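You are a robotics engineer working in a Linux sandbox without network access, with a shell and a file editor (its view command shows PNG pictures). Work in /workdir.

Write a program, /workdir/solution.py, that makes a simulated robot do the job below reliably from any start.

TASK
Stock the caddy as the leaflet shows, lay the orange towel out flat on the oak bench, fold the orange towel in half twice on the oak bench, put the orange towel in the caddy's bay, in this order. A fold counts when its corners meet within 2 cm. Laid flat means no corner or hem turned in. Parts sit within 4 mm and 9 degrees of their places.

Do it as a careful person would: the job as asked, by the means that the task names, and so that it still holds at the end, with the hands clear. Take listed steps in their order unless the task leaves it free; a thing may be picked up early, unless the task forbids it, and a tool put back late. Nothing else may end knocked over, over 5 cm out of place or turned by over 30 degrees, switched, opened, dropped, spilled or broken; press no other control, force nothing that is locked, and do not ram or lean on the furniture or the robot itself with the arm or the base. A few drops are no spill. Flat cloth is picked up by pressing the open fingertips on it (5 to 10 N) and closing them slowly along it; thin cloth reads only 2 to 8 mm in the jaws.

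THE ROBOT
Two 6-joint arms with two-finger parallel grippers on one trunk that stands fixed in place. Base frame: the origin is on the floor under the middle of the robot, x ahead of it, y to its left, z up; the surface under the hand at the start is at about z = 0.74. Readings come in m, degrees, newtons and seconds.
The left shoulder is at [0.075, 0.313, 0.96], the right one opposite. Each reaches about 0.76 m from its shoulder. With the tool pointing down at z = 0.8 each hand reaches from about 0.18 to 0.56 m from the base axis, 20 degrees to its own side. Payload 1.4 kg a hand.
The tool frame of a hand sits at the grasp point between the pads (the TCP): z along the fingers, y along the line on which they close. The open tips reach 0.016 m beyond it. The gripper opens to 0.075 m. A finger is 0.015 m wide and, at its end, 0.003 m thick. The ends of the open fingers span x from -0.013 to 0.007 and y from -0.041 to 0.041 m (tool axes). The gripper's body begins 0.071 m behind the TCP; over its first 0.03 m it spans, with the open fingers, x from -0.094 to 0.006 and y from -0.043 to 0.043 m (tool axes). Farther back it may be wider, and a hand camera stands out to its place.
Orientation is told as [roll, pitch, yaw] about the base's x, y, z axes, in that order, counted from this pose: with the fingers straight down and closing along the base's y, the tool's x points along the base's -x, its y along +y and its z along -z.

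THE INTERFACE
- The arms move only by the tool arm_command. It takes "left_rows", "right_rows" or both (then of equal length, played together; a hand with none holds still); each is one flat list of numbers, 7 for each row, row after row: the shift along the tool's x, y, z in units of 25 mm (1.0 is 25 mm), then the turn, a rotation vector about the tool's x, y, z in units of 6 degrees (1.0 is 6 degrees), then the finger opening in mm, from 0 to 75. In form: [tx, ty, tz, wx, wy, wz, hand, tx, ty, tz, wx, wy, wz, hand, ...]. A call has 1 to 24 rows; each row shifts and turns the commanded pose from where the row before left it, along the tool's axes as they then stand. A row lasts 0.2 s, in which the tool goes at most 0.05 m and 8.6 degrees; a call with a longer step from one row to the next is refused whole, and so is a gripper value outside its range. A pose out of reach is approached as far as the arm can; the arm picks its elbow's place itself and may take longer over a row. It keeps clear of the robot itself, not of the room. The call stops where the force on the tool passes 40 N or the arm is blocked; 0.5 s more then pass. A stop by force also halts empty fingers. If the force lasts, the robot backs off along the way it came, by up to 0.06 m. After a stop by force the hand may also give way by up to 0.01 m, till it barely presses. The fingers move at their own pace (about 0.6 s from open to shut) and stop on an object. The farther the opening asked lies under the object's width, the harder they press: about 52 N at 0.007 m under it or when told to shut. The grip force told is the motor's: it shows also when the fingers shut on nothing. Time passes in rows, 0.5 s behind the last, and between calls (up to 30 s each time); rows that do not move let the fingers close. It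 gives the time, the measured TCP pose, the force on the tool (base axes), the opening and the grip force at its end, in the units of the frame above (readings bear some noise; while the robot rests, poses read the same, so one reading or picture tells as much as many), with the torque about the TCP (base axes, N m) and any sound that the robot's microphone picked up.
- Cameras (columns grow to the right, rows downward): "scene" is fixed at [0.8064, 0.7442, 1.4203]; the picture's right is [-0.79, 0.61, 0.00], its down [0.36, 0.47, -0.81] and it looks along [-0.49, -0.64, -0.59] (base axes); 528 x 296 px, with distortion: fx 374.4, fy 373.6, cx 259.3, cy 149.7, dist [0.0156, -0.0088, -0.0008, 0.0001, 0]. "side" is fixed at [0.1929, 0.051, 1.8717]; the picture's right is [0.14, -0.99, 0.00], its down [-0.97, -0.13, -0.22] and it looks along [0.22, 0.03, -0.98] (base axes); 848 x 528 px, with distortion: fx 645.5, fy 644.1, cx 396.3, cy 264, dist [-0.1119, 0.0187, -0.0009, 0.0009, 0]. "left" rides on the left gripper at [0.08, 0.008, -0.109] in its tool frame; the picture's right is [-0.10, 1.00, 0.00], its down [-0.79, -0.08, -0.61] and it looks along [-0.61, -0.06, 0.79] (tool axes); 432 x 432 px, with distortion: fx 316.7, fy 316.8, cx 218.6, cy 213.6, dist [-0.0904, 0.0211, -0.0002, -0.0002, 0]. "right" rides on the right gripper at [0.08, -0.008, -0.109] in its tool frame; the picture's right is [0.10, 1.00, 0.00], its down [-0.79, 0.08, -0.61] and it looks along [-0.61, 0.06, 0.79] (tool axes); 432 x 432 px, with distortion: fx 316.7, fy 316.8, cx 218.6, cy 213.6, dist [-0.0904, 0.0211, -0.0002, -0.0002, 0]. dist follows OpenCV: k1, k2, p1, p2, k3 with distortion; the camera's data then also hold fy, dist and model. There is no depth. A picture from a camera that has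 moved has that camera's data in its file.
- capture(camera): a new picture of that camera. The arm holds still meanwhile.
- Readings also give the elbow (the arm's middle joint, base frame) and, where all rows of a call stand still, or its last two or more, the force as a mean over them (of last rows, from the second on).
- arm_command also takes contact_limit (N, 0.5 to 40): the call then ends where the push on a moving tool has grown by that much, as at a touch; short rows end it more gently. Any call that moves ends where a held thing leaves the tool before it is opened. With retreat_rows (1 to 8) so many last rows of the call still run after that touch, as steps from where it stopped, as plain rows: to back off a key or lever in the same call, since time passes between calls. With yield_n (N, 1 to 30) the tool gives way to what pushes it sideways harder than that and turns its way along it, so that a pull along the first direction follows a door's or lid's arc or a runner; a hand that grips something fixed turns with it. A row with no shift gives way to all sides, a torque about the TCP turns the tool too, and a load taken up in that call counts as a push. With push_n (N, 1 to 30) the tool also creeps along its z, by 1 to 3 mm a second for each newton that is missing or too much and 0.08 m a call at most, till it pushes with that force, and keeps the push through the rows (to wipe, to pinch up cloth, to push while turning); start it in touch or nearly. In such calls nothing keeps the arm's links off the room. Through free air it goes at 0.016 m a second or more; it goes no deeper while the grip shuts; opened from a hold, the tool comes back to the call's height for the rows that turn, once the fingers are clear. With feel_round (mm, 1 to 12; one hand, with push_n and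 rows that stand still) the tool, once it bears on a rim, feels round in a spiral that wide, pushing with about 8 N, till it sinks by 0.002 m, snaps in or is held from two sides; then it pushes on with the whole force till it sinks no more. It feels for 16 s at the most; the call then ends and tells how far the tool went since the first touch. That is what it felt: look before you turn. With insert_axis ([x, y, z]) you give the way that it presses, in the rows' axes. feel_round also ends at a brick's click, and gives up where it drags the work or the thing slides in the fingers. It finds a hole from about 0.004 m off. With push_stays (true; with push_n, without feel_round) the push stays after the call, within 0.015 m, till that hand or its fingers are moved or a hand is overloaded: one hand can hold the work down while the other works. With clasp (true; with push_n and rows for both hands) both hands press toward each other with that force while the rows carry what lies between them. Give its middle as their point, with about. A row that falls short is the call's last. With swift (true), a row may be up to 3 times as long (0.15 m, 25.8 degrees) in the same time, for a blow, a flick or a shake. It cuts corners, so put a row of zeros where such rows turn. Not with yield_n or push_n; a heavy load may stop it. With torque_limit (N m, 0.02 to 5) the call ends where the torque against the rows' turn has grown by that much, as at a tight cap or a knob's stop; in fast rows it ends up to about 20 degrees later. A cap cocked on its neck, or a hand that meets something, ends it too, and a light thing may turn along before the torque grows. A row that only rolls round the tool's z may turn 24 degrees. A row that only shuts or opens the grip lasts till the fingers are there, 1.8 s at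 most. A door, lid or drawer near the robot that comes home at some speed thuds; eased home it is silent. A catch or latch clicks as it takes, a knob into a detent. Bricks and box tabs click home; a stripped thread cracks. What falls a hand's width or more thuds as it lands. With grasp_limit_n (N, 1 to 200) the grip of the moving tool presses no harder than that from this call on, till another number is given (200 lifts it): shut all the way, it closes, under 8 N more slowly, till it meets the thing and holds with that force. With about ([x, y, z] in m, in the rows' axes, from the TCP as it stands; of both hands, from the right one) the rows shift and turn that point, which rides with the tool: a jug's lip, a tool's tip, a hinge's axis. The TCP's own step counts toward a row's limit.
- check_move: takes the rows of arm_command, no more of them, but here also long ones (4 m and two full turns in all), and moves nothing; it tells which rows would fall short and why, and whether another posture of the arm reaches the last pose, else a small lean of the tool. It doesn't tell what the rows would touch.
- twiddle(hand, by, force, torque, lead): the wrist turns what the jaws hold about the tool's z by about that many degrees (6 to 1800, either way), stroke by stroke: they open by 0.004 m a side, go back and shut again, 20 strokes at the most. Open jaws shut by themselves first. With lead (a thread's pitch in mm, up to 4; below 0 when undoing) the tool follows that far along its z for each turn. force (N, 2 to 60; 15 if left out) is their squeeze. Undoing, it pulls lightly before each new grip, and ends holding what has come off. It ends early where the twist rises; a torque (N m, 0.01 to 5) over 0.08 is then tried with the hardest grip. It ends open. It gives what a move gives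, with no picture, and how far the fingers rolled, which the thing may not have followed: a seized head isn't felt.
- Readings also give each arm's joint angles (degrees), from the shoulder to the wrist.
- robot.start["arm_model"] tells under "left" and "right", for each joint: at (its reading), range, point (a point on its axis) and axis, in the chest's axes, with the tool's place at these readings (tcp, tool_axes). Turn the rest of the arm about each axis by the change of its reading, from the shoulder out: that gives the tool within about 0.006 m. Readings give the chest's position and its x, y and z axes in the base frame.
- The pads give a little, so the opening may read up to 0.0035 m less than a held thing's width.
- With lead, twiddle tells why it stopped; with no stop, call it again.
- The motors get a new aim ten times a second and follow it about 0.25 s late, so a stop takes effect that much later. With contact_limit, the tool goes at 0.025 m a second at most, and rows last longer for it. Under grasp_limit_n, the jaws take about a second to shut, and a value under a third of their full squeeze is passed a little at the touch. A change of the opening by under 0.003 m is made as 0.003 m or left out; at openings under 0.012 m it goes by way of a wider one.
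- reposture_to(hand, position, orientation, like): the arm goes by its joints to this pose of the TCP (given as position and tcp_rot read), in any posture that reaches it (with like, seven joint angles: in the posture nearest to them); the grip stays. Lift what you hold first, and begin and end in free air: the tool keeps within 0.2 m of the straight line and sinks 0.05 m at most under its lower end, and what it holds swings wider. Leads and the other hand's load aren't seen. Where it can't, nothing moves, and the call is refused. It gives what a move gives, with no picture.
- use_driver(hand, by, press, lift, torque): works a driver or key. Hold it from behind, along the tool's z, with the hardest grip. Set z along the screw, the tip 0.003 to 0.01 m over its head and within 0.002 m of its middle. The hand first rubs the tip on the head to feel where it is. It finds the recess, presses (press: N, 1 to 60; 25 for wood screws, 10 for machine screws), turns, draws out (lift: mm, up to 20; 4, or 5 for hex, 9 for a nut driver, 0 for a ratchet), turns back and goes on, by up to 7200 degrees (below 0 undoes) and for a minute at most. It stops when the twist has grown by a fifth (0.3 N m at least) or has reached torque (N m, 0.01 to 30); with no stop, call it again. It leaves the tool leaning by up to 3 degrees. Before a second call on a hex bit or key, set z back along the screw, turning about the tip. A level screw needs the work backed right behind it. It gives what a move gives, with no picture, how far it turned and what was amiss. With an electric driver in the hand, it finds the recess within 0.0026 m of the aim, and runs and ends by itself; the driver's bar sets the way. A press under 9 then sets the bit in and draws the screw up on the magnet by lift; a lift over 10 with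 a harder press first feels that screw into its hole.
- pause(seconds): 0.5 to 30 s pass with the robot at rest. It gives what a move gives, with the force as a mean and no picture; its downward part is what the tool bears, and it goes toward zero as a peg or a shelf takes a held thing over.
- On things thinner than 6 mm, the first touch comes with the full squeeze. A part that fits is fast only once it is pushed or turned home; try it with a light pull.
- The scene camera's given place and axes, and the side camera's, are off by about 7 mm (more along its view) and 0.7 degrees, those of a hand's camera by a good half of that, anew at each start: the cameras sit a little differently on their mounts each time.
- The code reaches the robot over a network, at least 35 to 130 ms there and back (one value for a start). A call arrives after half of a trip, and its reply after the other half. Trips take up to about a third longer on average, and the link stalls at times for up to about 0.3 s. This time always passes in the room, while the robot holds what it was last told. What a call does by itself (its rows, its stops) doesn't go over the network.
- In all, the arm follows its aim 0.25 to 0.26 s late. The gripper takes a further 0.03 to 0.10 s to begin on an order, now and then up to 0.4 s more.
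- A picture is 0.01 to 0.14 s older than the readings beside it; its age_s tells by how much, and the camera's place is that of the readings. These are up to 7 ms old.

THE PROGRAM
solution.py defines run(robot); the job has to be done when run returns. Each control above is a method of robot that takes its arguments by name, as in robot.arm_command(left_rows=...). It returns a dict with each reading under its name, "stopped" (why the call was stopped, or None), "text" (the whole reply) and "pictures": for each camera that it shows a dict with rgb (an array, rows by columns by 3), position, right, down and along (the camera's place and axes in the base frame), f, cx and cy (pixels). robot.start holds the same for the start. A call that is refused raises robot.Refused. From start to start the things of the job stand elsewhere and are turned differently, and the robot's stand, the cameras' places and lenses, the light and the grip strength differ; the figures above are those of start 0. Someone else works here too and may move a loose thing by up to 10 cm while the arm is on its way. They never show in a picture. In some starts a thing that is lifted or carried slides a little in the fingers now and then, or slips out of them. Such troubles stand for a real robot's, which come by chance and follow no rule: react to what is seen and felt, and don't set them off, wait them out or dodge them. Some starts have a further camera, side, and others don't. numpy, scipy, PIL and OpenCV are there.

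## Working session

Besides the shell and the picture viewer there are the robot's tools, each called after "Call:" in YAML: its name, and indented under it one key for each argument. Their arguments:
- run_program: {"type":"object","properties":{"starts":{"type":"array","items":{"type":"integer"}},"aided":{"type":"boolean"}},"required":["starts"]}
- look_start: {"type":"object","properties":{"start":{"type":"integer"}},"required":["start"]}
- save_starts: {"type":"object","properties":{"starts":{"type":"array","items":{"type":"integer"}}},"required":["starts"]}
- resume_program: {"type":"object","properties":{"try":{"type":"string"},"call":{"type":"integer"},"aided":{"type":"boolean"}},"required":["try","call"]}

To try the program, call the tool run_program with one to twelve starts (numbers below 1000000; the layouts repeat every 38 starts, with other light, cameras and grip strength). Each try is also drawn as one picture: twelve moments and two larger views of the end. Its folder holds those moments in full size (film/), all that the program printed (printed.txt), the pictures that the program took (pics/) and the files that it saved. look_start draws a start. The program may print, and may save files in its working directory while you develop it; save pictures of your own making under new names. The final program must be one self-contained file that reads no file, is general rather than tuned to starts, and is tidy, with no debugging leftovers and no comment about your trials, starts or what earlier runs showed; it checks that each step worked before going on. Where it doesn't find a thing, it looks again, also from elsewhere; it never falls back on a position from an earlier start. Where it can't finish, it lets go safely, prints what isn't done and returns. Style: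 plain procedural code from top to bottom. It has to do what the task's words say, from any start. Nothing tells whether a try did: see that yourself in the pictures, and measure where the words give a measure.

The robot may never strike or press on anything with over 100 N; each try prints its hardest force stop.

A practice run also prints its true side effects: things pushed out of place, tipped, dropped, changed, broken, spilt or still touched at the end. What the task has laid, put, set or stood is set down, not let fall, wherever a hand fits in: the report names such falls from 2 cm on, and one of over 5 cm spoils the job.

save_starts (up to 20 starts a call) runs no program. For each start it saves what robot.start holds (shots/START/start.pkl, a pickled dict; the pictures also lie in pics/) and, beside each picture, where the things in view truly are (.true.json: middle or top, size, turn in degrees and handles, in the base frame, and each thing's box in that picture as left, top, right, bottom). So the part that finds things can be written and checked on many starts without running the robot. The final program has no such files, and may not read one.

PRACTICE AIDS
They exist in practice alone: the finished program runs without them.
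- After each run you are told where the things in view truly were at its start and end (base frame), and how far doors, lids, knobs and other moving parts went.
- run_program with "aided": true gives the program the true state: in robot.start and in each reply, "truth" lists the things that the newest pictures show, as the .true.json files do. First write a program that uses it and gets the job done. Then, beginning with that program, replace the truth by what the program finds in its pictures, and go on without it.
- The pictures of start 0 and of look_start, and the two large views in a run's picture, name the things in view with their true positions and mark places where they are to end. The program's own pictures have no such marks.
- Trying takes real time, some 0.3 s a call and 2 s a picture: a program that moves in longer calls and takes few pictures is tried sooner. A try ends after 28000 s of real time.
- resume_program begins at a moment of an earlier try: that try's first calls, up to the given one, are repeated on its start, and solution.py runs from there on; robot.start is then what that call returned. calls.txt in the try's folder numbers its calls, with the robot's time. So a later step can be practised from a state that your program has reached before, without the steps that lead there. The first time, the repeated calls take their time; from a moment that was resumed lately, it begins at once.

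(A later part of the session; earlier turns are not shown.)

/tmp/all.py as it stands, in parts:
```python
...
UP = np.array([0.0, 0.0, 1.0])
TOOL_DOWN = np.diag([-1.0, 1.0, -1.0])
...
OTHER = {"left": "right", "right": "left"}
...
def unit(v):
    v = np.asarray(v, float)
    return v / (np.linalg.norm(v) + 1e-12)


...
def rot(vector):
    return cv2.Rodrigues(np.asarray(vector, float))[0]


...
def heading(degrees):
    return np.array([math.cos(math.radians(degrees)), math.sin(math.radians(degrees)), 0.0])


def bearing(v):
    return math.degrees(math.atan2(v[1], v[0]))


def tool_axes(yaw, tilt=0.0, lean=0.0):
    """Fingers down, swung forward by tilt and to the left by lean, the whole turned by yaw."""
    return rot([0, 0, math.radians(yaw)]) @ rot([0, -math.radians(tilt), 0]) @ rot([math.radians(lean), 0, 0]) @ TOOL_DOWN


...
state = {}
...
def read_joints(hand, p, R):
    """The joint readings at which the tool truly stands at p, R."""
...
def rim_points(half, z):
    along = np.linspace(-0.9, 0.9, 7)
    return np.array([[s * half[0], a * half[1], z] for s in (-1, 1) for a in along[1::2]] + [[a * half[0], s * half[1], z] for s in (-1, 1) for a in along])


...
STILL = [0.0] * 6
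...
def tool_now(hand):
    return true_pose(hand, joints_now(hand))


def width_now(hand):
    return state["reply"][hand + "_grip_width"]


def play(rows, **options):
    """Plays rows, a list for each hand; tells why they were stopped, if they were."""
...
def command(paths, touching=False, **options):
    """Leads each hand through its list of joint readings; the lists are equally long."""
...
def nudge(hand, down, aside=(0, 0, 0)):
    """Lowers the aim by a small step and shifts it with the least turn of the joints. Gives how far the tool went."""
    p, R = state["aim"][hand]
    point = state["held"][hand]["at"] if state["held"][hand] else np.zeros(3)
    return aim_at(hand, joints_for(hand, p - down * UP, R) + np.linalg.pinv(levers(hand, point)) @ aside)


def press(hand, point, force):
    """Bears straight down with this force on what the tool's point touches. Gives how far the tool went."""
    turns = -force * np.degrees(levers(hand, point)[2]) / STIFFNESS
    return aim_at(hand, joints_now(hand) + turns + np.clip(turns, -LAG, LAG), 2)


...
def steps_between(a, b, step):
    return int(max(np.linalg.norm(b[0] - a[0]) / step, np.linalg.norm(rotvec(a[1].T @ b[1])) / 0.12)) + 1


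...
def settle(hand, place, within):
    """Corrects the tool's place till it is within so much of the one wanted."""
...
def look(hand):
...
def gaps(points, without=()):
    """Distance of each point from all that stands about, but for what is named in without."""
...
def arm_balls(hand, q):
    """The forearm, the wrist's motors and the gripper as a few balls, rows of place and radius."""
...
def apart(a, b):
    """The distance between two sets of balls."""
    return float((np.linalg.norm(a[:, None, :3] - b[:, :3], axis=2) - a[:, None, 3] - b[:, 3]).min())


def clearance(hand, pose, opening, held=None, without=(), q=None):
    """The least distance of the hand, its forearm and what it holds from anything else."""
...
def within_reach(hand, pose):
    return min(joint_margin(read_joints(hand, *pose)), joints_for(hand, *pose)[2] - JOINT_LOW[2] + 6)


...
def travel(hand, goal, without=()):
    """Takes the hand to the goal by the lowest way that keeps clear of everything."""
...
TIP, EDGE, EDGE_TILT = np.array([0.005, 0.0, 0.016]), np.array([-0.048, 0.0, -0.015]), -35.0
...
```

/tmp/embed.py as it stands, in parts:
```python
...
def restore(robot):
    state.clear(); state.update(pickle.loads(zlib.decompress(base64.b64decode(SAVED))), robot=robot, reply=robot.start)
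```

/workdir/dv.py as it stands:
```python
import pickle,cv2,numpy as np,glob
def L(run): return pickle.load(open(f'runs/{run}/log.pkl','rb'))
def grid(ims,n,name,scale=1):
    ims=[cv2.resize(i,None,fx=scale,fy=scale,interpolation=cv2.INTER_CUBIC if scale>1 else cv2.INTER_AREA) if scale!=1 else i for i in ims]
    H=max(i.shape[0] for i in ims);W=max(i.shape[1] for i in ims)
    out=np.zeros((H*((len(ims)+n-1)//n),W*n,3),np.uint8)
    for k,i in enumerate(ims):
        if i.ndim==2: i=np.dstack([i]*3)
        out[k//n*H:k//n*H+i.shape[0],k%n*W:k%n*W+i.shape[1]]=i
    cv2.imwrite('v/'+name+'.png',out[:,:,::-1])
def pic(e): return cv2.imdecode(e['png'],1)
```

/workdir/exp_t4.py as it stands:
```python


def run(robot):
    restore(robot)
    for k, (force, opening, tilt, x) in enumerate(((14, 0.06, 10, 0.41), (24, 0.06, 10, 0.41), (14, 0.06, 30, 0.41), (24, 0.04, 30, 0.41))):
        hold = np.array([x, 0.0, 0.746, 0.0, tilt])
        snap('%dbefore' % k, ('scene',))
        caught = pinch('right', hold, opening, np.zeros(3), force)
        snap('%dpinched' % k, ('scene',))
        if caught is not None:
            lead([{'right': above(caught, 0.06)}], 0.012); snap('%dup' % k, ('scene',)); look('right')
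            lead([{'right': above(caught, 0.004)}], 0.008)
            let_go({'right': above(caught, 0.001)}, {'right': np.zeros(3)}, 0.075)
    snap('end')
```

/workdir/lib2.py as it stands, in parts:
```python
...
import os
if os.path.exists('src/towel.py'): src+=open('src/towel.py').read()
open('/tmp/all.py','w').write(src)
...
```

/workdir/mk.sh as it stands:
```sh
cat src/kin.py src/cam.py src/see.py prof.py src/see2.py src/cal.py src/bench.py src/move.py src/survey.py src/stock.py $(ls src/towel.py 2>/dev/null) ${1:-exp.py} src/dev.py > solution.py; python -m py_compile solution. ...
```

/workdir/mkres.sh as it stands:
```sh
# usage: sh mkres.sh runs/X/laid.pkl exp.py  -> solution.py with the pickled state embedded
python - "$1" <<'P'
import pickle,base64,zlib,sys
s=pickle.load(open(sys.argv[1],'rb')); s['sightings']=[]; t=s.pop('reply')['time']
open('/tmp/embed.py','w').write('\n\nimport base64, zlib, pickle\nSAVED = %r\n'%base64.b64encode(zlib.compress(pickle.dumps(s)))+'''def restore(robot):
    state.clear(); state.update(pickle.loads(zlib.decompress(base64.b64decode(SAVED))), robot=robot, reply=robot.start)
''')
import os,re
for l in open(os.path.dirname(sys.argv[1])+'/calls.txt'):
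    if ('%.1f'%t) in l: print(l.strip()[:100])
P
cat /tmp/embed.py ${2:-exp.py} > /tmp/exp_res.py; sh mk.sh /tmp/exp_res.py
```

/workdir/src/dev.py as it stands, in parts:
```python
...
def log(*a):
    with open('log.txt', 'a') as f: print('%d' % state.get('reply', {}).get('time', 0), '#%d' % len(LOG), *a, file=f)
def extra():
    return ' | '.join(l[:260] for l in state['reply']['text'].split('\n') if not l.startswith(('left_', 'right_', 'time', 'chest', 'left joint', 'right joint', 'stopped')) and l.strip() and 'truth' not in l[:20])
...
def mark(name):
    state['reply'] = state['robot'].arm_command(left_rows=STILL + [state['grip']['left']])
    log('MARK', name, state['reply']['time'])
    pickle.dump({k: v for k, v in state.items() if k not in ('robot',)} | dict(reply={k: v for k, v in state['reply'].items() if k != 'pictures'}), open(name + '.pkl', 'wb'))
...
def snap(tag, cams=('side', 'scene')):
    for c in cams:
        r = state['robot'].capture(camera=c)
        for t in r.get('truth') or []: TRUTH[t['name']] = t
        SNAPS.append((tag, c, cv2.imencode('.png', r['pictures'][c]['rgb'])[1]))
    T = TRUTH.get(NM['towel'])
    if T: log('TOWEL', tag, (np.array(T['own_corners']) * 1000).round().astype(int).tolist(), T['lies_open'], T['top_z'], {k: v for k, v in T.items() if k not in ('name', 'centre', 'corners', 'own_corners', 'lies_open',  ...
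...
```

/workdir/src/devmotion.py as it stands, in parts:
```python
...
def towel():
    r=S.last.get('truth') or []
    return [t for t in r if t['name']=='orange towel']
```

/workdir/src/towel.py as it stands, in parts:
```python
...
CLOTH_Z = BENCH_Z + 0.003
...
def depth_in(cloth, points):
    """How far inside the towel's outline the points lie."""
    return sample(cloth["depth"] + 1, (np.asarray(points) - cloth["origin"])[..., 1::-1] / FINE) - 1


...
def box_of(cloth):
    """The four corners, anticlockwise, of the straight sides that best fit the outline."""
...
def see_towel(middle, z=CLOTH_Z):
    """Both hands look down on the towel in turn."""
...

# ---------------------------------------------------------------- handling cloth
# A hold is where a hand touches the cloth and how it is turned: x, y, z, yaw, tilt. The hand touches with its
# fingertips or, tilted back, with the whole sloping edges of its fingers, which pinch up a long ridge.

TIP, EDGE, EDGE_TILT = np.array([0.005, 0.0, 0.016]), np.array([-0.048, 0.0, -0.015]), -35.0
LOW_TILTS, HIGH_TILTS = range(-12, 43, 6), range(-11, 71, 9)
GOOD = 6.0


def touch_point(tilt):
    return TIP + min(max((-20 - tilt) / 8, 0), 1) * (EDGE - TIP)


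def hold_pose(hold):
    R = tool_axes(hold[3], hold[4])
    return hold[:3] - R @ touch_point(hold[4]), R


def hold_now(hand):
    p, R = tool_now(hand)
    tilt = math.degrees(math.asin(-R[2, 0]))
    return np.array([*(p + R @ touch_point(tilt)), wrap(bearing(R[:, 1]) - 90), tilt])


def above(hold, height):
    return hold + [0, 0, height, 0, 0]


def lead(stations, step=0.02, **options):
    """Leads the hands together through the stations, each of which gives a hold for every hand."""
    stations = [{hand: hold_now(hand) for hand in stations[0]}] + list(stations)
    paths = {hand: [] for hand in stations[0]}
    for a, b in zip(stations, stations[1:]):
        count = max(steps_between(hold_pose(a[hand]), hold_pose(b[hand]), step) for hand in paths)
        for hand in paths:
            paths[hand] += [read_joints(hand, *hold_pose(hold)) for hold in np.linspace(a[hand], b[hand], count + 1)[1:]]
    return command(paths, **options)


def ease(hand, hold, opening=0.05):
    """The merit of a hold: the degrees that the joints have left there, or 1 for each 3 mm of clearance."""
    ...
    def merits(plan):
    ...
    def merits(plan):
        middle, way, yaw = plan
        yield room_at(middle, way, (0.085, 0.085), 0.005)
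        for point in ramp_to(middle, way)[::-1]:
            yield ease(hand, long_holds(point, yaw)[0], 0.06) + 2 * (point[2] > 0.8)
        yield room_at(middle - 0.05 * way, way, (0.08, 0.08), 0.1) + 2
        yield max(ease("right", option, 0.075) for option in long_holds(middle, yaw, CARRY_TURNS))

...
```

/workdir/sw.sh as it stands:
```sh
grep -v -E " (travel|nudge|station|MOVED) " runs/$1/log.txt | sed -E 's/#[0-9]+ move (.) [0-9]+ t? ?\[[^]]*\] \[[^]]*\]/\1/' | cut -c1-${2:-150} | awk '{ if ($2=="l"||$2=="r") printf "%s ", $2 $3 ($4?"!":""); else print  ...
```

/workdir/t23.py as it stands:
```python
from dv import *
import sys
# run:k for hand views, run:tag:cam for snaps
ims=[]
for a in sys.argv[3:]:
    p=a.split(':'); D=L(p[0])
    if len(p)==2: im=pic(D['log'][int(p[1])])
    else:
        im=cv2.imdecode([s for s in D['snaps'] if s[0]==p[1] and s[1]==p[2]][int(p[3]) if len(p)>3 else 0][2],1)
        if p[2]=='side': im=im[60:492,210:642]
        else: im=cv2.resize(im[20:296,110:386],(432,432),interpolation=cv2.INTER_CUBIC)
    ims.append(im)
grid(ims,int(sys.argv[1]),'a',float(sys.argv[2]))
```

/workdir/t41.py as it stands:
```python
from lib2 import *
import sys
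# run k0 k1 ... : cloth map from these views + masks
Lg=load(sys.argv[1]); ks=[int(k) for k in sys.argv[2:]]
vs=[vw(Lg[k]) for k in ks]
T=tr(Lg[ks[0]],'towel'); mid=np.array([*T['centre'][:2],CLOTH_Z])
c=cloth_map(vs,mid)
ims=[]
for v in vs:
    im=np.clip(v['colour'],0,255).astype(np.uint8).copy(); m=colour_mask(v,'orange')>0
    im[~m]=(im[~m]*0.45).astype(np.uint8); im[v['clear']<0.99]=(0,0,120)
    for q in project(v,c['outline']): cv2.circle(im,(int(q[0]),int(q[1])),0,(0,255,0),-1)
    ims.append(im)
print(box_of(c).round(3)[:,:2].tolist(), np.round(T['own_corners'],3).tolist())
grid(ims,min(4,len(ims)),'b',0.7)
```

View /workdir/v/a.png

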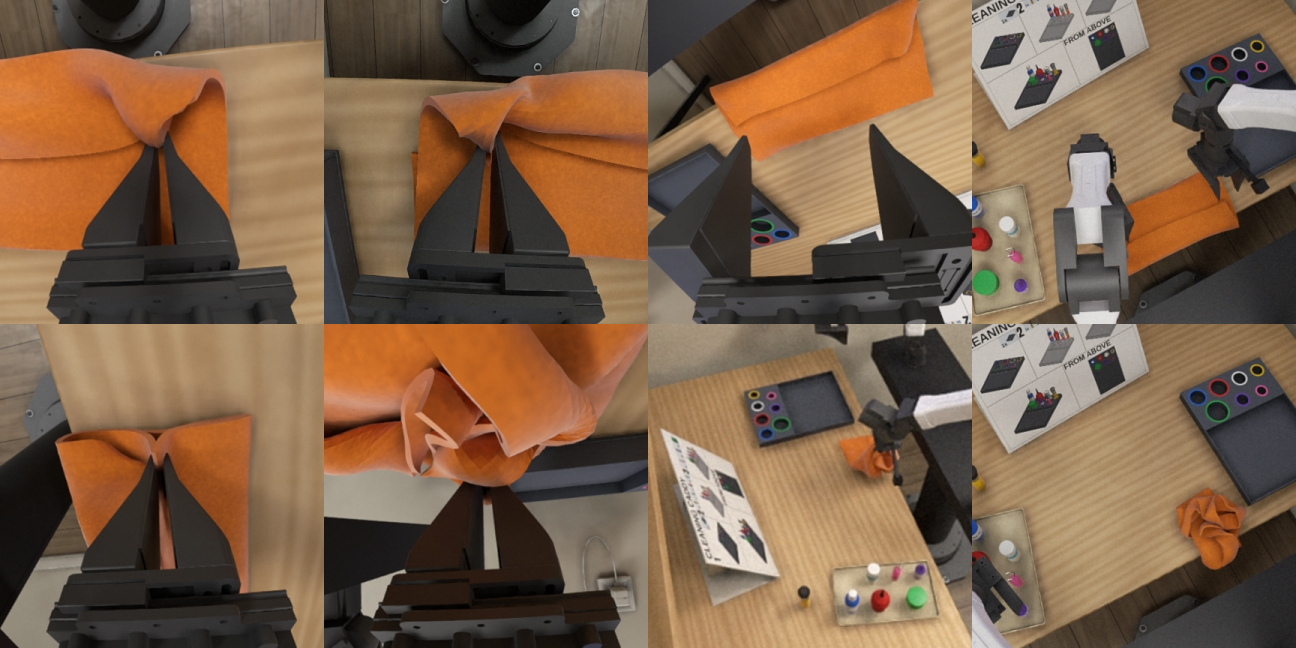

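```bash
cd /workdir; cp src/towel.py towel_v3.py; python - <<'E'
s=open('src/towel.py').read()
a=s.index('# ---------------------------------------------------------------- handling cloth')
s=s[:a]+'''# ---------------------------------------------------------------- handling cloth
# A hold is where the fingertips touch the cloth and how the hand is turned: x, y, z, yaw, tilt and lean.
# The tilt keeps both fingertips level; the lean raises the left one.

TIP = np.array([0.005, 0.0, 0.016])
LOW_TILTS, HIGH_TILTS = range(-12, 43, 6), range(-11, 71, 9)
GOOD = 6.0


def hold_pose(hold):
    R = rot(heading(hold[3]) * math.radians(hold[5])) @ tool_axes(hold[3], hold[4])
    return hold[:3] - R @ TIP, R


def hold_now(hand):
    p, R = tool_now(hand)
    yaw, lean, back = Rotation.from_matrix(R @ TOOL_DOWN.T).as_euler("ZXY", degrees=True)
    return np.array([*(p + R @ TIP), yaw, -back, lean])


def shifted(hold, shift):
    return hold + np.pad(shift, (0, 3))


def above(hold, height):
    return shifted(hold, height * UP)


def lead(stations, step=0.02, **options):
    """Leads the hands together through the stations, each of which gives a hold for every hand."""
    stations = [{hand: hold_now(hand) for hand in stations[0]}] + list(stations)
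    paths = {hand: [] for hand in stations[0]}
    for a, b in zip(stations, stations[1:]):
        count = max(steps_between(hold_pose(a[hand]), hold_pose(b[hand]), step) for hand in paths)
        for hand in paths:
            paths[hand] += [read_joints(hand, *hold_pose(hold)) for hold in np.linspace(a[hand], b[hand], count + 1)[1:]]
    return command(paths, **options)


def ease(hand, hold, opening=0.04):
    """The merit of a hold: the degrees that the joints have left there, or 1 for each 3 mm of clearance."""
    reach = within_reach(hand, hold_pose(hold))
    return min(reach, clearance(hand, hold_pose(hold), opening, None, ("towel", "bench")) / 0.003 - 2, GOOD) if reach > -8 else reach


def best_of(candidates, merits):
    """The first of the candidates whose least merit is the highest, after that merit."""
    best = -math.inf, None
    for candidate in candidates:
        least = GOOD
        for merit in merits(candidate):
            least = min(least, merit)
            if least <= best[0] + 0.1:
                break
        else:
            best = least, candidate
        if best[0] >= GOOD:
            break
    return best


def hold_options(hand, places, tilt, tilts, opening=0.04):
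    """Holds at these places, rows of cost, point, yaw and lean, with each tilt: their merits and the holds, the best first."""
    options = [(min(merit, 4 * merit) - cost - 0.04 * abs(hold[4] - tilt), hold) for cost, point, yaw, lean in places
               for hold in (np.array([*point, yaw, t, lean]) for t in tilts) for merit in [ease(hand, hold, opening)]]
    return sorted(options, key=lambda option: -option[0])[:45]


def best_station(options):
    """The holds, one from each hand's options, that suit best and keep the arms apart, after their merit."""
    if len(options) == 1:
        return next((choices[0][0], {hand: choices[0][1]}) for hand, choices in options.items())
    left, right = ([(merit, hold, arm_balls(hand, read_joints(hand, *hold_pose(hold)))) for merit, hold in options[hand]] for hand in OTHER)
    merit, a, b = max(((min(a[0], b[0]) + 0.5 * max(a[0], b[0]) + 1000 * min(apart(a[2], b[2]) - 0.012, 0), a[1], b[1]) for a in left for b in right), key=lambda choice: choice[0])
    return merit / 1.5, {"left": a, "right": b}


def station(wishes, twists=(0, -12, 12, -28, 28), leans=(1.0, 0.6, 0.3, 0.0)):
    """The holds nearest to the wished ones that the hands can take, at the same points."""
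    tilts = LOW_TILTS if min(wish[2] for wish in wishes.values()) < 0.8 else HIGH_TILTS
    merit, holds = best_station({hand: hold_options(hand, [(0.1 * abs(twist) + 0.08 * abs(lean - wish[5]), wish[:3], wish[3] + twist, lean)
                                                           for twist in twists for lean in {part * wish[5] for part in leans}], wish[4], tilts) for hand, wish in wishes.items()})
    log('station', round(merit, 1), {h[0]: np.round(v, 3).tolist() for h, v in holds.items()})  #dev
    return holds


def pinch_places(cloth, corner, yaw, opening, margin, turns=range(-75, 76, 15)):
    """For yaws about this one, the place nearest to the corner that has both open fingertips on the cloth."""
    span = np.arange(-0.08, 0.081, 0.002)
    points, places = corner + np.stack(np.meshgrid(span, span, [0.0]), -1).reshape(-1, 3), []
    for turn in turns:
        tips = [points + s * (opening / 2 + 0.002) * heading(yaw + turn + 90) + a * heading(yaw + turn) for s in (-1, 1) for a in (-0.002, 0.004)]
        far = np.linalg.norm(points - corner, axis=1) + (np.min([depth_in(cloth, tip) for tip in tips], axis=0) < margin)
        places.append((0.05 * abs(turn) + 150 * max(0.0, far.min() - 0.5 * opening - 1.5 * margin), points[np.argmin(far)], yaw + turn, 0.0))
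    return places


def bear_on(hand, hold, force):
    """Lowers the fingers in small steps till they rest, and bears on them."""
    for _ in range(8):
        gap = hold_now(hand)[2] - hold[2]
        if gap < 0.001 or (nudge(hand, min(gap, 0.004))[2] > -0.0008 and gap < 0.003):
            break
    for push in (2.0, force):
        for _ in range(4):
            if press(hand, TIP, push)[2] > -0.0012:
                break
    log('pressed', hand, np.round((hold_now(hand) - hold) * [1000, 1000, 1000, 1, 1, 1], 1), state['reply'][hand + '_contact_force'], extra())  #dev


def touch_down(hand, hold, opening, force):
    """Sets the open fingers on the cloth. False if the hand doesn't get there."""
    state["grip"][hand] = 1000 * opening
    travel(hand, hold_pose(above(hold, 0.03)), ("towel",))
    lead([{hand: above(hold, 0.012)}], 0.008)
    settle(hand, hold_pose(above(hold, 0.008))[0], 0.0015)
    if np.linalg.norm((hold_now(hand) - hold)[:3]) > 0.02:
        return False
    bear_on(hand, hold, force)
    return True


def close_on(holds, force, keep_still=np.zeros(3)):
    """Closes the fingers slowly along the cloth, but for those on the side keep_still. Gives the holds as they then are."""
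    for _ in range(3):
        rows, count = {}, int(max(width_now(hand) for hand in holds) / 0.004) + 1
        for hand in holds:
            (p, R), width, closing = state["aim"][hand], width_now(hand), heading(holds[hand][3] + 90)
            shift = width / 2 * (closing @ keep_still) * closing
            state["aim"][hand], state["grip"][hand] = (p + shift, R), 0.0
            rows[hand] = [[*(shift @ R / count / 0.025), 0, 0, 0, 1000 * w] for w in np.linspace(width, 0, count + 1)[1:]] + [STILL + [0.0]] * 2
        if not play(rows, grasp_limit_n=200):
            break
        for hand in holds:
            state["grip"][hand] = 1000 * width_now(hand)
            press(hand, TIP, force)
    for hand in holds: log('closed', hand, np.round((hold_now(hand) - holds[hand]) * [1000, 1000, 1000, 1, 1, 1], 1), state['reply'][hand + '_contact_force'], width_now(hand), extra())  #dev
    return {hand: np.array([*hold_now(hand)[:2], *hold[2:]]) for hand, hold in holds.items()}


def pinch(holds, opening, force=7, keep_still=np.zeros(3)):
    """Presses the open fingers on the cloth, closes them along it and lifts a little. Gives the holds as they then are."""
    if not all(touch_down(hand, hold, opening, force) for hand, hold in holds.items()):
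        return None
    for hand in holds: look(hand)  #dev
    caught = close_on(holds, force, keep_still)
    lead([{hand: above(hold, 0.008) for hand, hold in caught.items()}], 0.004)
    return caught


def let_go(hands, opening, keep_still=np.zeros(3)):
    """Opens the fingers just over the bench, so that the cloth between them spreads again, and lifts the hands."""
    holds = {hand: hold_now(hand) for hand in hands}
    for part in (0.25, 0.5, 0.75, 1.0):
        for hand in holds:
            state["grip"][hand] = 1000 * opening * part
        lead([{hand: shifted(hold, -heading(hold[3] + 90) * (heading(hold[3] + 90) @ keep_still) * part * opening / 2) for hand, hold in holds.items()}], touching=True)
    lead([{hand: above(hold_now(hand), 0.05) for hand in holds}], 0.01)


def room_at(middle, way, half, overhang=0.012):
    """The merit of a patch of the bench, so long along the way and so wide: 1 for each 3 mm to the nearest thing or the front edge."""
    points = middle + np.vstack([rim_points(half, 0), [[a * half[0], b * half[1], 0] for a in (-1, 1) for b in (-1, 1)]]) @ rot(UP * math.radians(bearing(way))).T
    return min(gaps(points, ("bench", "towel")).min(), points[:, 0].min() - state["front"] + overhang) / 0.003


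def spots_near(point, step=0.02):
    """Places on the bench, the nearest first."""
    spots = np.stack(np.meshgrid(np.arange(state["front"] + 0.08, 0.57, step / 2), np.arange(-0.2, 0.21, step), [CLOTH_Z]), -1).reshape(-1, 3)
    return spots[np.argsort(np.linalg.norm(spots - point, axis=1))]
'''
open('src/towel.py','w').write(s)
E
cat > exp.py <<'E'


def shots(tag, hands, cams=('scene',)):
    snap(tag, cams)
    for hand in hands: look(hand)


def turn_over(tag, holds, ends, way, layers):
    """ends: where the fingertips are to come; way: direction of travel"""
    hands = list(holds)
    stations = []
    for part, height in ((0.14, 0.045), (0.37, 0.08), (0.63, 0.08), (0.84, 0.05), (0.97, 0.016), (1.0, 0.008)):
        wishes = {}
        for hand, hold in holds.items():
            side = -np.sign(heading(hold[3] + 90) @ way)
            wishes[hand] = np.array([*(hold[:3] + part * (ends[hand] - hold[:3]) + height * UP), hold[3], 15, side * 35 * part])
        stations.append(station(wishes))
    lead(stations[:2], 0.015, touching=True); shots(tag + 'up', hands)
    lead(stations[2:4], 0.015, touching=True); shots(tag + 'over', hands)
    lead(stations[4:], 0.01, touching=True); shots(tag + 'down', hands)
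    now = {hand: hold_now(hand) for hand in hands}
    log(now)
    for hand in hands: state['grip'][hand] = 16.0 + 6 * layers
    lead([{hand: shifted(h, 0.008 * way + 0.003 * UP) for hand, h in now.items()}], touching=True); shots(tag + 'open', hands)
    lead([{hand: shifted(h, 0.04 * way + 0.008 * UP) for hand, h in now.items()}], 0.008, touching=True); shots(tag + 'swept', hands)
    lead([{hand: above(hold_now(hand), 0.05) for hand in hands}], 0.01)


def run(robot):
    restore(robot)
    cloth = see_towel(np.array([0.44, 0.01, 0.743]))
    box = box_of(cloth)
    log(box.round(3).tolist())
    near, far = (sorted(part, key=lambda p: -p[1]) for part in np.split(box[np.argsort(box[:, 0])], 2))
    way = unit(np.mean(near, 0) - np.mean(far, 0)); left = unit(far[0] - far[1])
    wishes = {hand: np.array([*(far[k] + 0.019 * way - s * 0.018 * left), bearing(-s * left), 15, -3 * s]) for k, (hand, s) in enumerate((('left', 1), ('right', -1)))}
    holds = pinch(station(wishes, (0, -12, 12, -24, 24), (1.0,)), 0.036)
    shots('1pinched', OTHER)
    ends = {hand: near[k] - 0.028 * way - s * 0.018 * left + 0.005 * UP for k, (hand, s) in enumerate((('left', 1), ('right', -1)))}
    turn_over('1', holds, ends, way, 1)
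    cloth = see_towel(np.mean(near, 0) - 0.08 * way)
    snap('fold1'); mark('fold1')
    box = box_of(cloth)
    log(box.round(3).tolist())
    right, left = (np.mean(part, 0) for part in np.split(box[np.argsort(box[:, 1])], 2))
    way = unit(left - right)
    holds = pinch(station({'left': np.array([*(right + 0.022 * way + 0.002 * UP), bearing(way) - 90, 15, 6])}, (0, -12, 12), (1.0,)), 0.046, 12)
    shots('2pinched', ['left'])
    turn_over('2', holds, {'left': left - 0.036 * way + 0.015 * UP}, way, 2)
    cloth = see_towel(left - 0.08 * way)
    snap('fold2'); mark('fold2')
E
sh mkres.sh runs/017_start12/laid.pkl
```

```text
164 246.6 s arm_command
```

Call:
resume_program:
  try: "017_start12"
  call: 164
  aided: true

```text
start 12: the program ran to its end; ended at 407 s after 122 calls; force stops 0; side effects: none; picture: runs/030_start12/film.png
truly, at the start (base frame, m): grey cleaning caddy middle [0.472, -0.315, 0.754], turned -90.0 degrees; blue screen spray middle [0.529, 0.396, 0.808], turned -103.0 degrees; red air blower middle [0.456, 0.411, 0.808], turned -103.0 degrees; white swab tube middle [0.449, 0.339, 0.787], turned -103.0 degrees; yellow key brush middle [0.64, 0.346, 0.794], turned 19.0 degrees; green gel tub middle [0.363, 0.432, 0.772], turned -103.0 degrees; purple lube bottle middle [0.325, 0.367, 0.786], turned -103.0 degrees; pink keycap puller middle [0.386, 0.353, 0.798], turned -103.0 degrees; orange towel middle [0.451, 0.13, 0.756], its own corners [[0.409, 0.166, 0.743], [0.388, 0.025, 0.747], [0.578, 0.088, 0.743], [0.524, 0.277, 0.76]], 44% lying open; oak bench top [0.658, 0.03, 0.74], turned -90.0 degrees; caddy's bay top [0.413, -0.316, 0.746], turned -90.0 degrees; beige supplies tray middle [0.429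, 0.382, 0.746], turned -103.0 degrees
truly, at the end (base frame, m): grey cleaning caddy middle [0.472, -0.315, 0.754], turned -90.0 degrees; blue screen spray middle [0.529, 0.396, 0.808], turned -103.0 degrees; red air blower middle [0.456, 0.411, 0.808], turned -103.0 degrees; white swab tube middle [0.449, 0.339, 0.787], turned -103.0 degrees; yellow key brush middle [0.64, 0.346, 0.794], turned 19.0 degrees; green gel tub middle [0.363, 0.432, 0.772], turned -103.0 degrees; purple lube bottle middle [0.325, 0.367, 0.786], turned -103.0 degrees; pink keycap puller middle [0.386, 0.353, 0.798], turned -103.0 degrees; orange towel middle [0.363, 0.098, 0.753], its own corners [[0.289, 0.163, 0.743], [0.305, 0.169, 0.762], [0.288, 0.174, 0.762], [0.282, 0.166, 0.749]], 27% lying open; oak bench top [0.658, 0.03, 0.74], turned -90.0 degrees; caddy's bay top [0.413, -0.316, 0.746], turned -90.0 degrees; beige supplies tray middle [0.429, 0.382, 0.746], turned -103.0 degrees; light tiles lead middle [0.492, -0.637, 1.012]; light tiles plug middle [0.55, -0.623, 1.0], turned -180.0 degrees
```

```bash
cd /workdir; sh sw.sh 030_start12 175; grep station runs/030_start12/log.txt | cut -c1-150
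```

```text
l74.9 l74.9 l74.9 r74.6 r74.6 r74.6 263 #4 [[0.277, -0.138, 0.743], [0.59, -0.155, 0.743], [0.601, 0.157, 0.743], [0.292, 0.17, 0.743]]
l35.9 l35.9 280 #4 pressed left [ 1.9  0.9 -1.1 -0.1 -0.  -0.2] [-1.6, 0.1, 8.4] 
r35.6 r35.8 297 #4 pressed right [-1.  -2.1 -2.6  0.3 -0.9  0.4] [0.4, 1.1, 6.6] 
306 #6 closed left [-6.4 -3.8 -0.7 -0.1  1.1 -2.6] [2.2, -0.7, 9.4] 0.0038 
306 #6 closed right [-7.8  0.4 -2.8  0.4 -0.4  2.1] [-4.3, 0.8, 7.3] 0.0038 
l3.7 r3.8 307 #6 TOWEL 1pinched [[299, 170, 743], [301, -144, 745], [561, -140, 756], [571, 151, 752]] 0.9 0.76 
l3.7 r3.8 315 #8 TOWEL 1up [[298, 169, 743], [301, -144, 745], [458, -133, 835], [472, 154, 831]] 0.63 0.835 
l3.7 r3.8 319 #10 TOWEL 1over [[296, 169, 743], [301, -144, 745], [336, -126, 805], [350, 158, 806]] 0.5 0.808 
l3.7 r3.8 322 #12 TOWEL 1down [[290, 168, 743], [299, -145, 745], [303, -123, 772], [314, 156, 770]] 0.46 0.777 
322 #14 {'left': array([  0.32412163,   0.14644859,   0.7569566 , -80.08744367,   0.5242909 ,  35.9869542 ]), 'right': array([  0.31006178,  -0.11707094,   0.75993648,  76.308
l21.7 r21.8 323 #14 TOWEL 1open [[290, 169, 743], [299, -145, 744], [284, -133, 769], [291, 171, 767]] 0.5 0.775 
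l21.7 r21.8 326 #16 TOWEL 1swept [[290, 169, 743], [299, -145, 743], [276, -133, 743], [285, 172, 756]] 0.52 0.762 
l21.7 r21.8 r21.8 l75.0 l75.0 l75.0 r74.9 r74.9 r74.9 349 #22 TOWEL fold1 [[290, 169, 743], [299, -145, 743], [276, -133, 743], [285, 172, 756]] 0.52 0.762 
350 #22 MARK fold1 350.4
350 #22 [[0.281, -0.142, 0.743], [0.445, -0.142, 0.743], [0.447, 0.177, 0.743], [0.29, 0.177, 0.743]]
l46.0 l46.0 366 #22 pressed left [-0.6 -0.1 -2.2  0.1 -0.3 -0.3] [-1.0, 2.8, 12.0] 
371 #23 closed left [-1.2  5.6 -2.2 -0.2 -0.4  1.1] [-0.9, 1.6, 13.2] 0.0088 
l8.2 372 #23 TOWEL 2pinched [[291, 160, 743], [317, -152, 750], [288, -144, 749], [285, 163, 755]] 0.49 0.78 
l8.0 377 #24 TOWEL 2up [[291, 160, 743], [330, -63, 849], [278, -21, 843], [285, 163, 755]] 0.35 0.851 
l7.9 380 #25 TOWEL 2over [[291, 160, 743], [326, 59, 822], [283, 122, 807], [285, 163, 755]] 0.27 0.826 
l8.0 383 #26 TOWEL 2down [[289, 163, 743], [333, 104, 802], [287, 162, 780], [283, 166, 755]] 0.26 0.802 
383 #27 {'left': array([  0.36890517,   0.13922746,   0.76689254,  -1.40213045,  12.36324455, -35.67165874])}
l28.0 384 #27 TOWEL 2open [[289, 163, 743], [313, 158, 789], [287, 172, 765], [282, 166, 750]] 0.26 0.799 
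l28.0 386 #28 TOWEL 2swept [[289, 163, 743], [305, 169, 762], [288, 174, 762], [282, 166, 749]] 0.27 0.789 
l28.0 l74.4 l74.4 l74.4 r74.9 r74.9 r74.9 406 #33 TOWEL fold2 [[289, 163, 743], [305, 169, 762], [288, 174, 762], [282, 166, 749]] 0.27 0.789 
407 #33 MARK fold2 407.4
407 #33 END real 318 cpu 11
263 #4 station 3.7 {'l': [0.582, 0.14, 0.743, -79.955, 36.0, -3.0], 'r': [0.572, -0.136, 0.743, 76.045, 24.0, 3.0]}
307 #8 station 5.9 {'l': [0.539, 0.138, 0.789, -79.955, 12.0, 4.9], 'r': [0.528, -0.133, 0.789, 76.045, 12.0, -4.9]}
307 #8 station 6.0 {'l': [0.48, 0.141, 0.825, -79.955, 16.0, 12.95], 'r': [0.469, -0.13, 0.825, 76.045, 16.0, -12.95]}
307 #8 station 6.0 {'l': [0.414, 0.145, 0.826, -79.955, 16.0, 22.05], 'r': [0.401, -0.126, 0.826, 76.045, 16.0, -22.05]}
307 #8 station 5.9 {'l': [0.36, 0.148, 0.797, -79.955, 12.0, 29.4], 'r': [0.347, -0.123, 0.797, 76.045, 12.0, -29.4]}
307 #8 station 5.7 {'l': [0.327, 0.15, 0.764, -79.955, 12.0, 33.95], 'r': [0.313, -0.121, 0.764, 76.045, 6.0, -33.95]}
307 #8 station 5.0 {'l': [0.319, 0.151, 0.756, -79.955, 0.0, 35.0], 'r': [0.305, -0.121, 0.756, 76.045, 12.0, -21.0]}
350 #22 station 5.6 {'l': [0.363, -0.12, 0.745, -0.972, 24.0, 6.0]}
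372 #24 station 5.9 {'l': [0.363, -0.079, 0.792, -0.972, 12.0, -4.9]}
372 #24 station 6.0 {'l': [0.364, -0.02, 0.83, -0.972, 16.0, -12.95]}
372 #24 station 6.0 {'l': [0.366, 0.047, 0.833, -0.972, 16.0, -22.05]}
372 #24 station 6.0 {'l': [0.367, 0.1, 0.806, -0.972, 16.0, -29.4]}
372 #24 station 5.9 {'l': [0.368, 0.133, 0.774, -0.972, 12.0, -33.95]}
372 #24 station 5.9 {'l': [0.368, 0.141, 0.766, -0.972, 12.0, -35.0]}
```

```bash
cd /workdir; cp exp.py exp_t4.py
python t23.py 5 0.62 030_start12:4 030_start12:6 030_start12:10 030_start12:12 030_start12:16 030_start12:5 030_start12:7 030_start12:11 030_start12:13 030_start12:17 030_start12:22 030_start12:23 030_start12:24 030_start12:25 030_start12:26 030_start12:27 030_start12:28 030_start12:29 030_start12:fold1:side 030_start12:fold2:side
```

```text
(no output)
```

View /workdir/v/a.png

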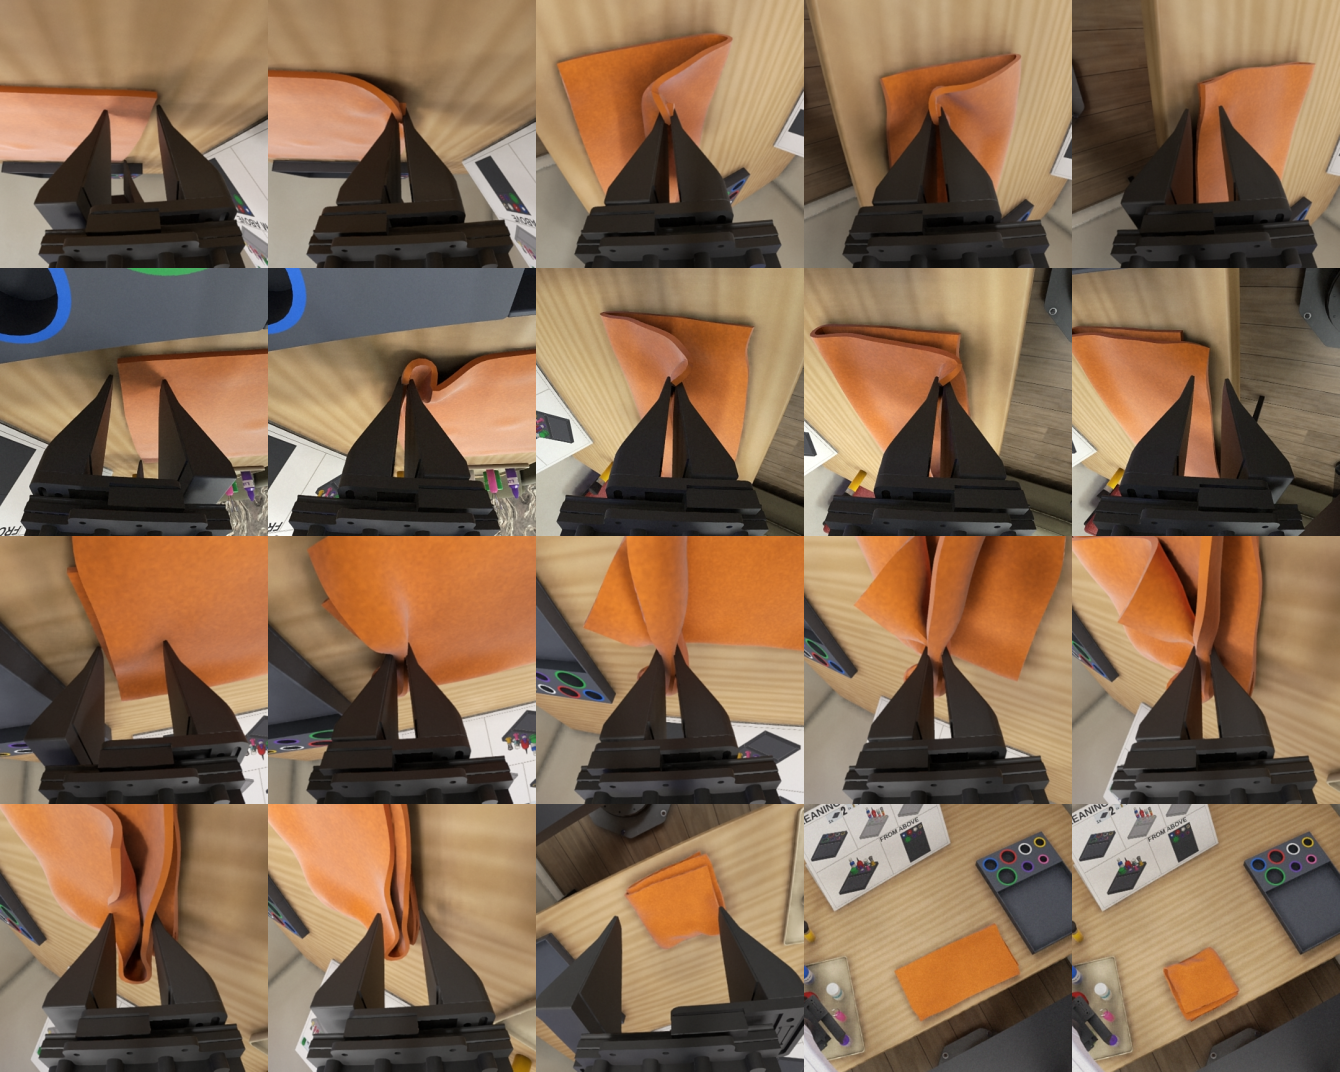

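```bash
cd /workdir; python t41.py 030_start12 0 1 2 3;  python t41.py 030_start12 18 19 20 21; python t41.py 030_start12 29 30 31 32; python t41.py 030_start12 0 1 2 3 >/dev/null
```

```text
[[0.277, -0.137], [0.591, -0.155], [0.601, 0.156], [0.292, 0.17]] [[0.285, 0.173, 0.743], [0.274, -0.139, 0.745], [0.584, -0.156, 0.743], [0.596, 0.16, 0.747]]
[[0.281, -0.142], [0.445, -0.143], [0.447, 0.177], [0.29, 0.177]] [[0.29, 0.169, 0.743], [0.299, -0.145, 0.743], [0.276, -0.133, 0.743], [0.285, 0.172, 0.756]]
[[0.29, 0.006], [0.442, 0.024], [0.458, 0.184], [0.285, 0.178]] [[0.289, 0.163, 0.743], [0.305, 0.169, 0.762], [0.288, 0.174, 0.762], [0.282, 0.166, 0.749]]
```

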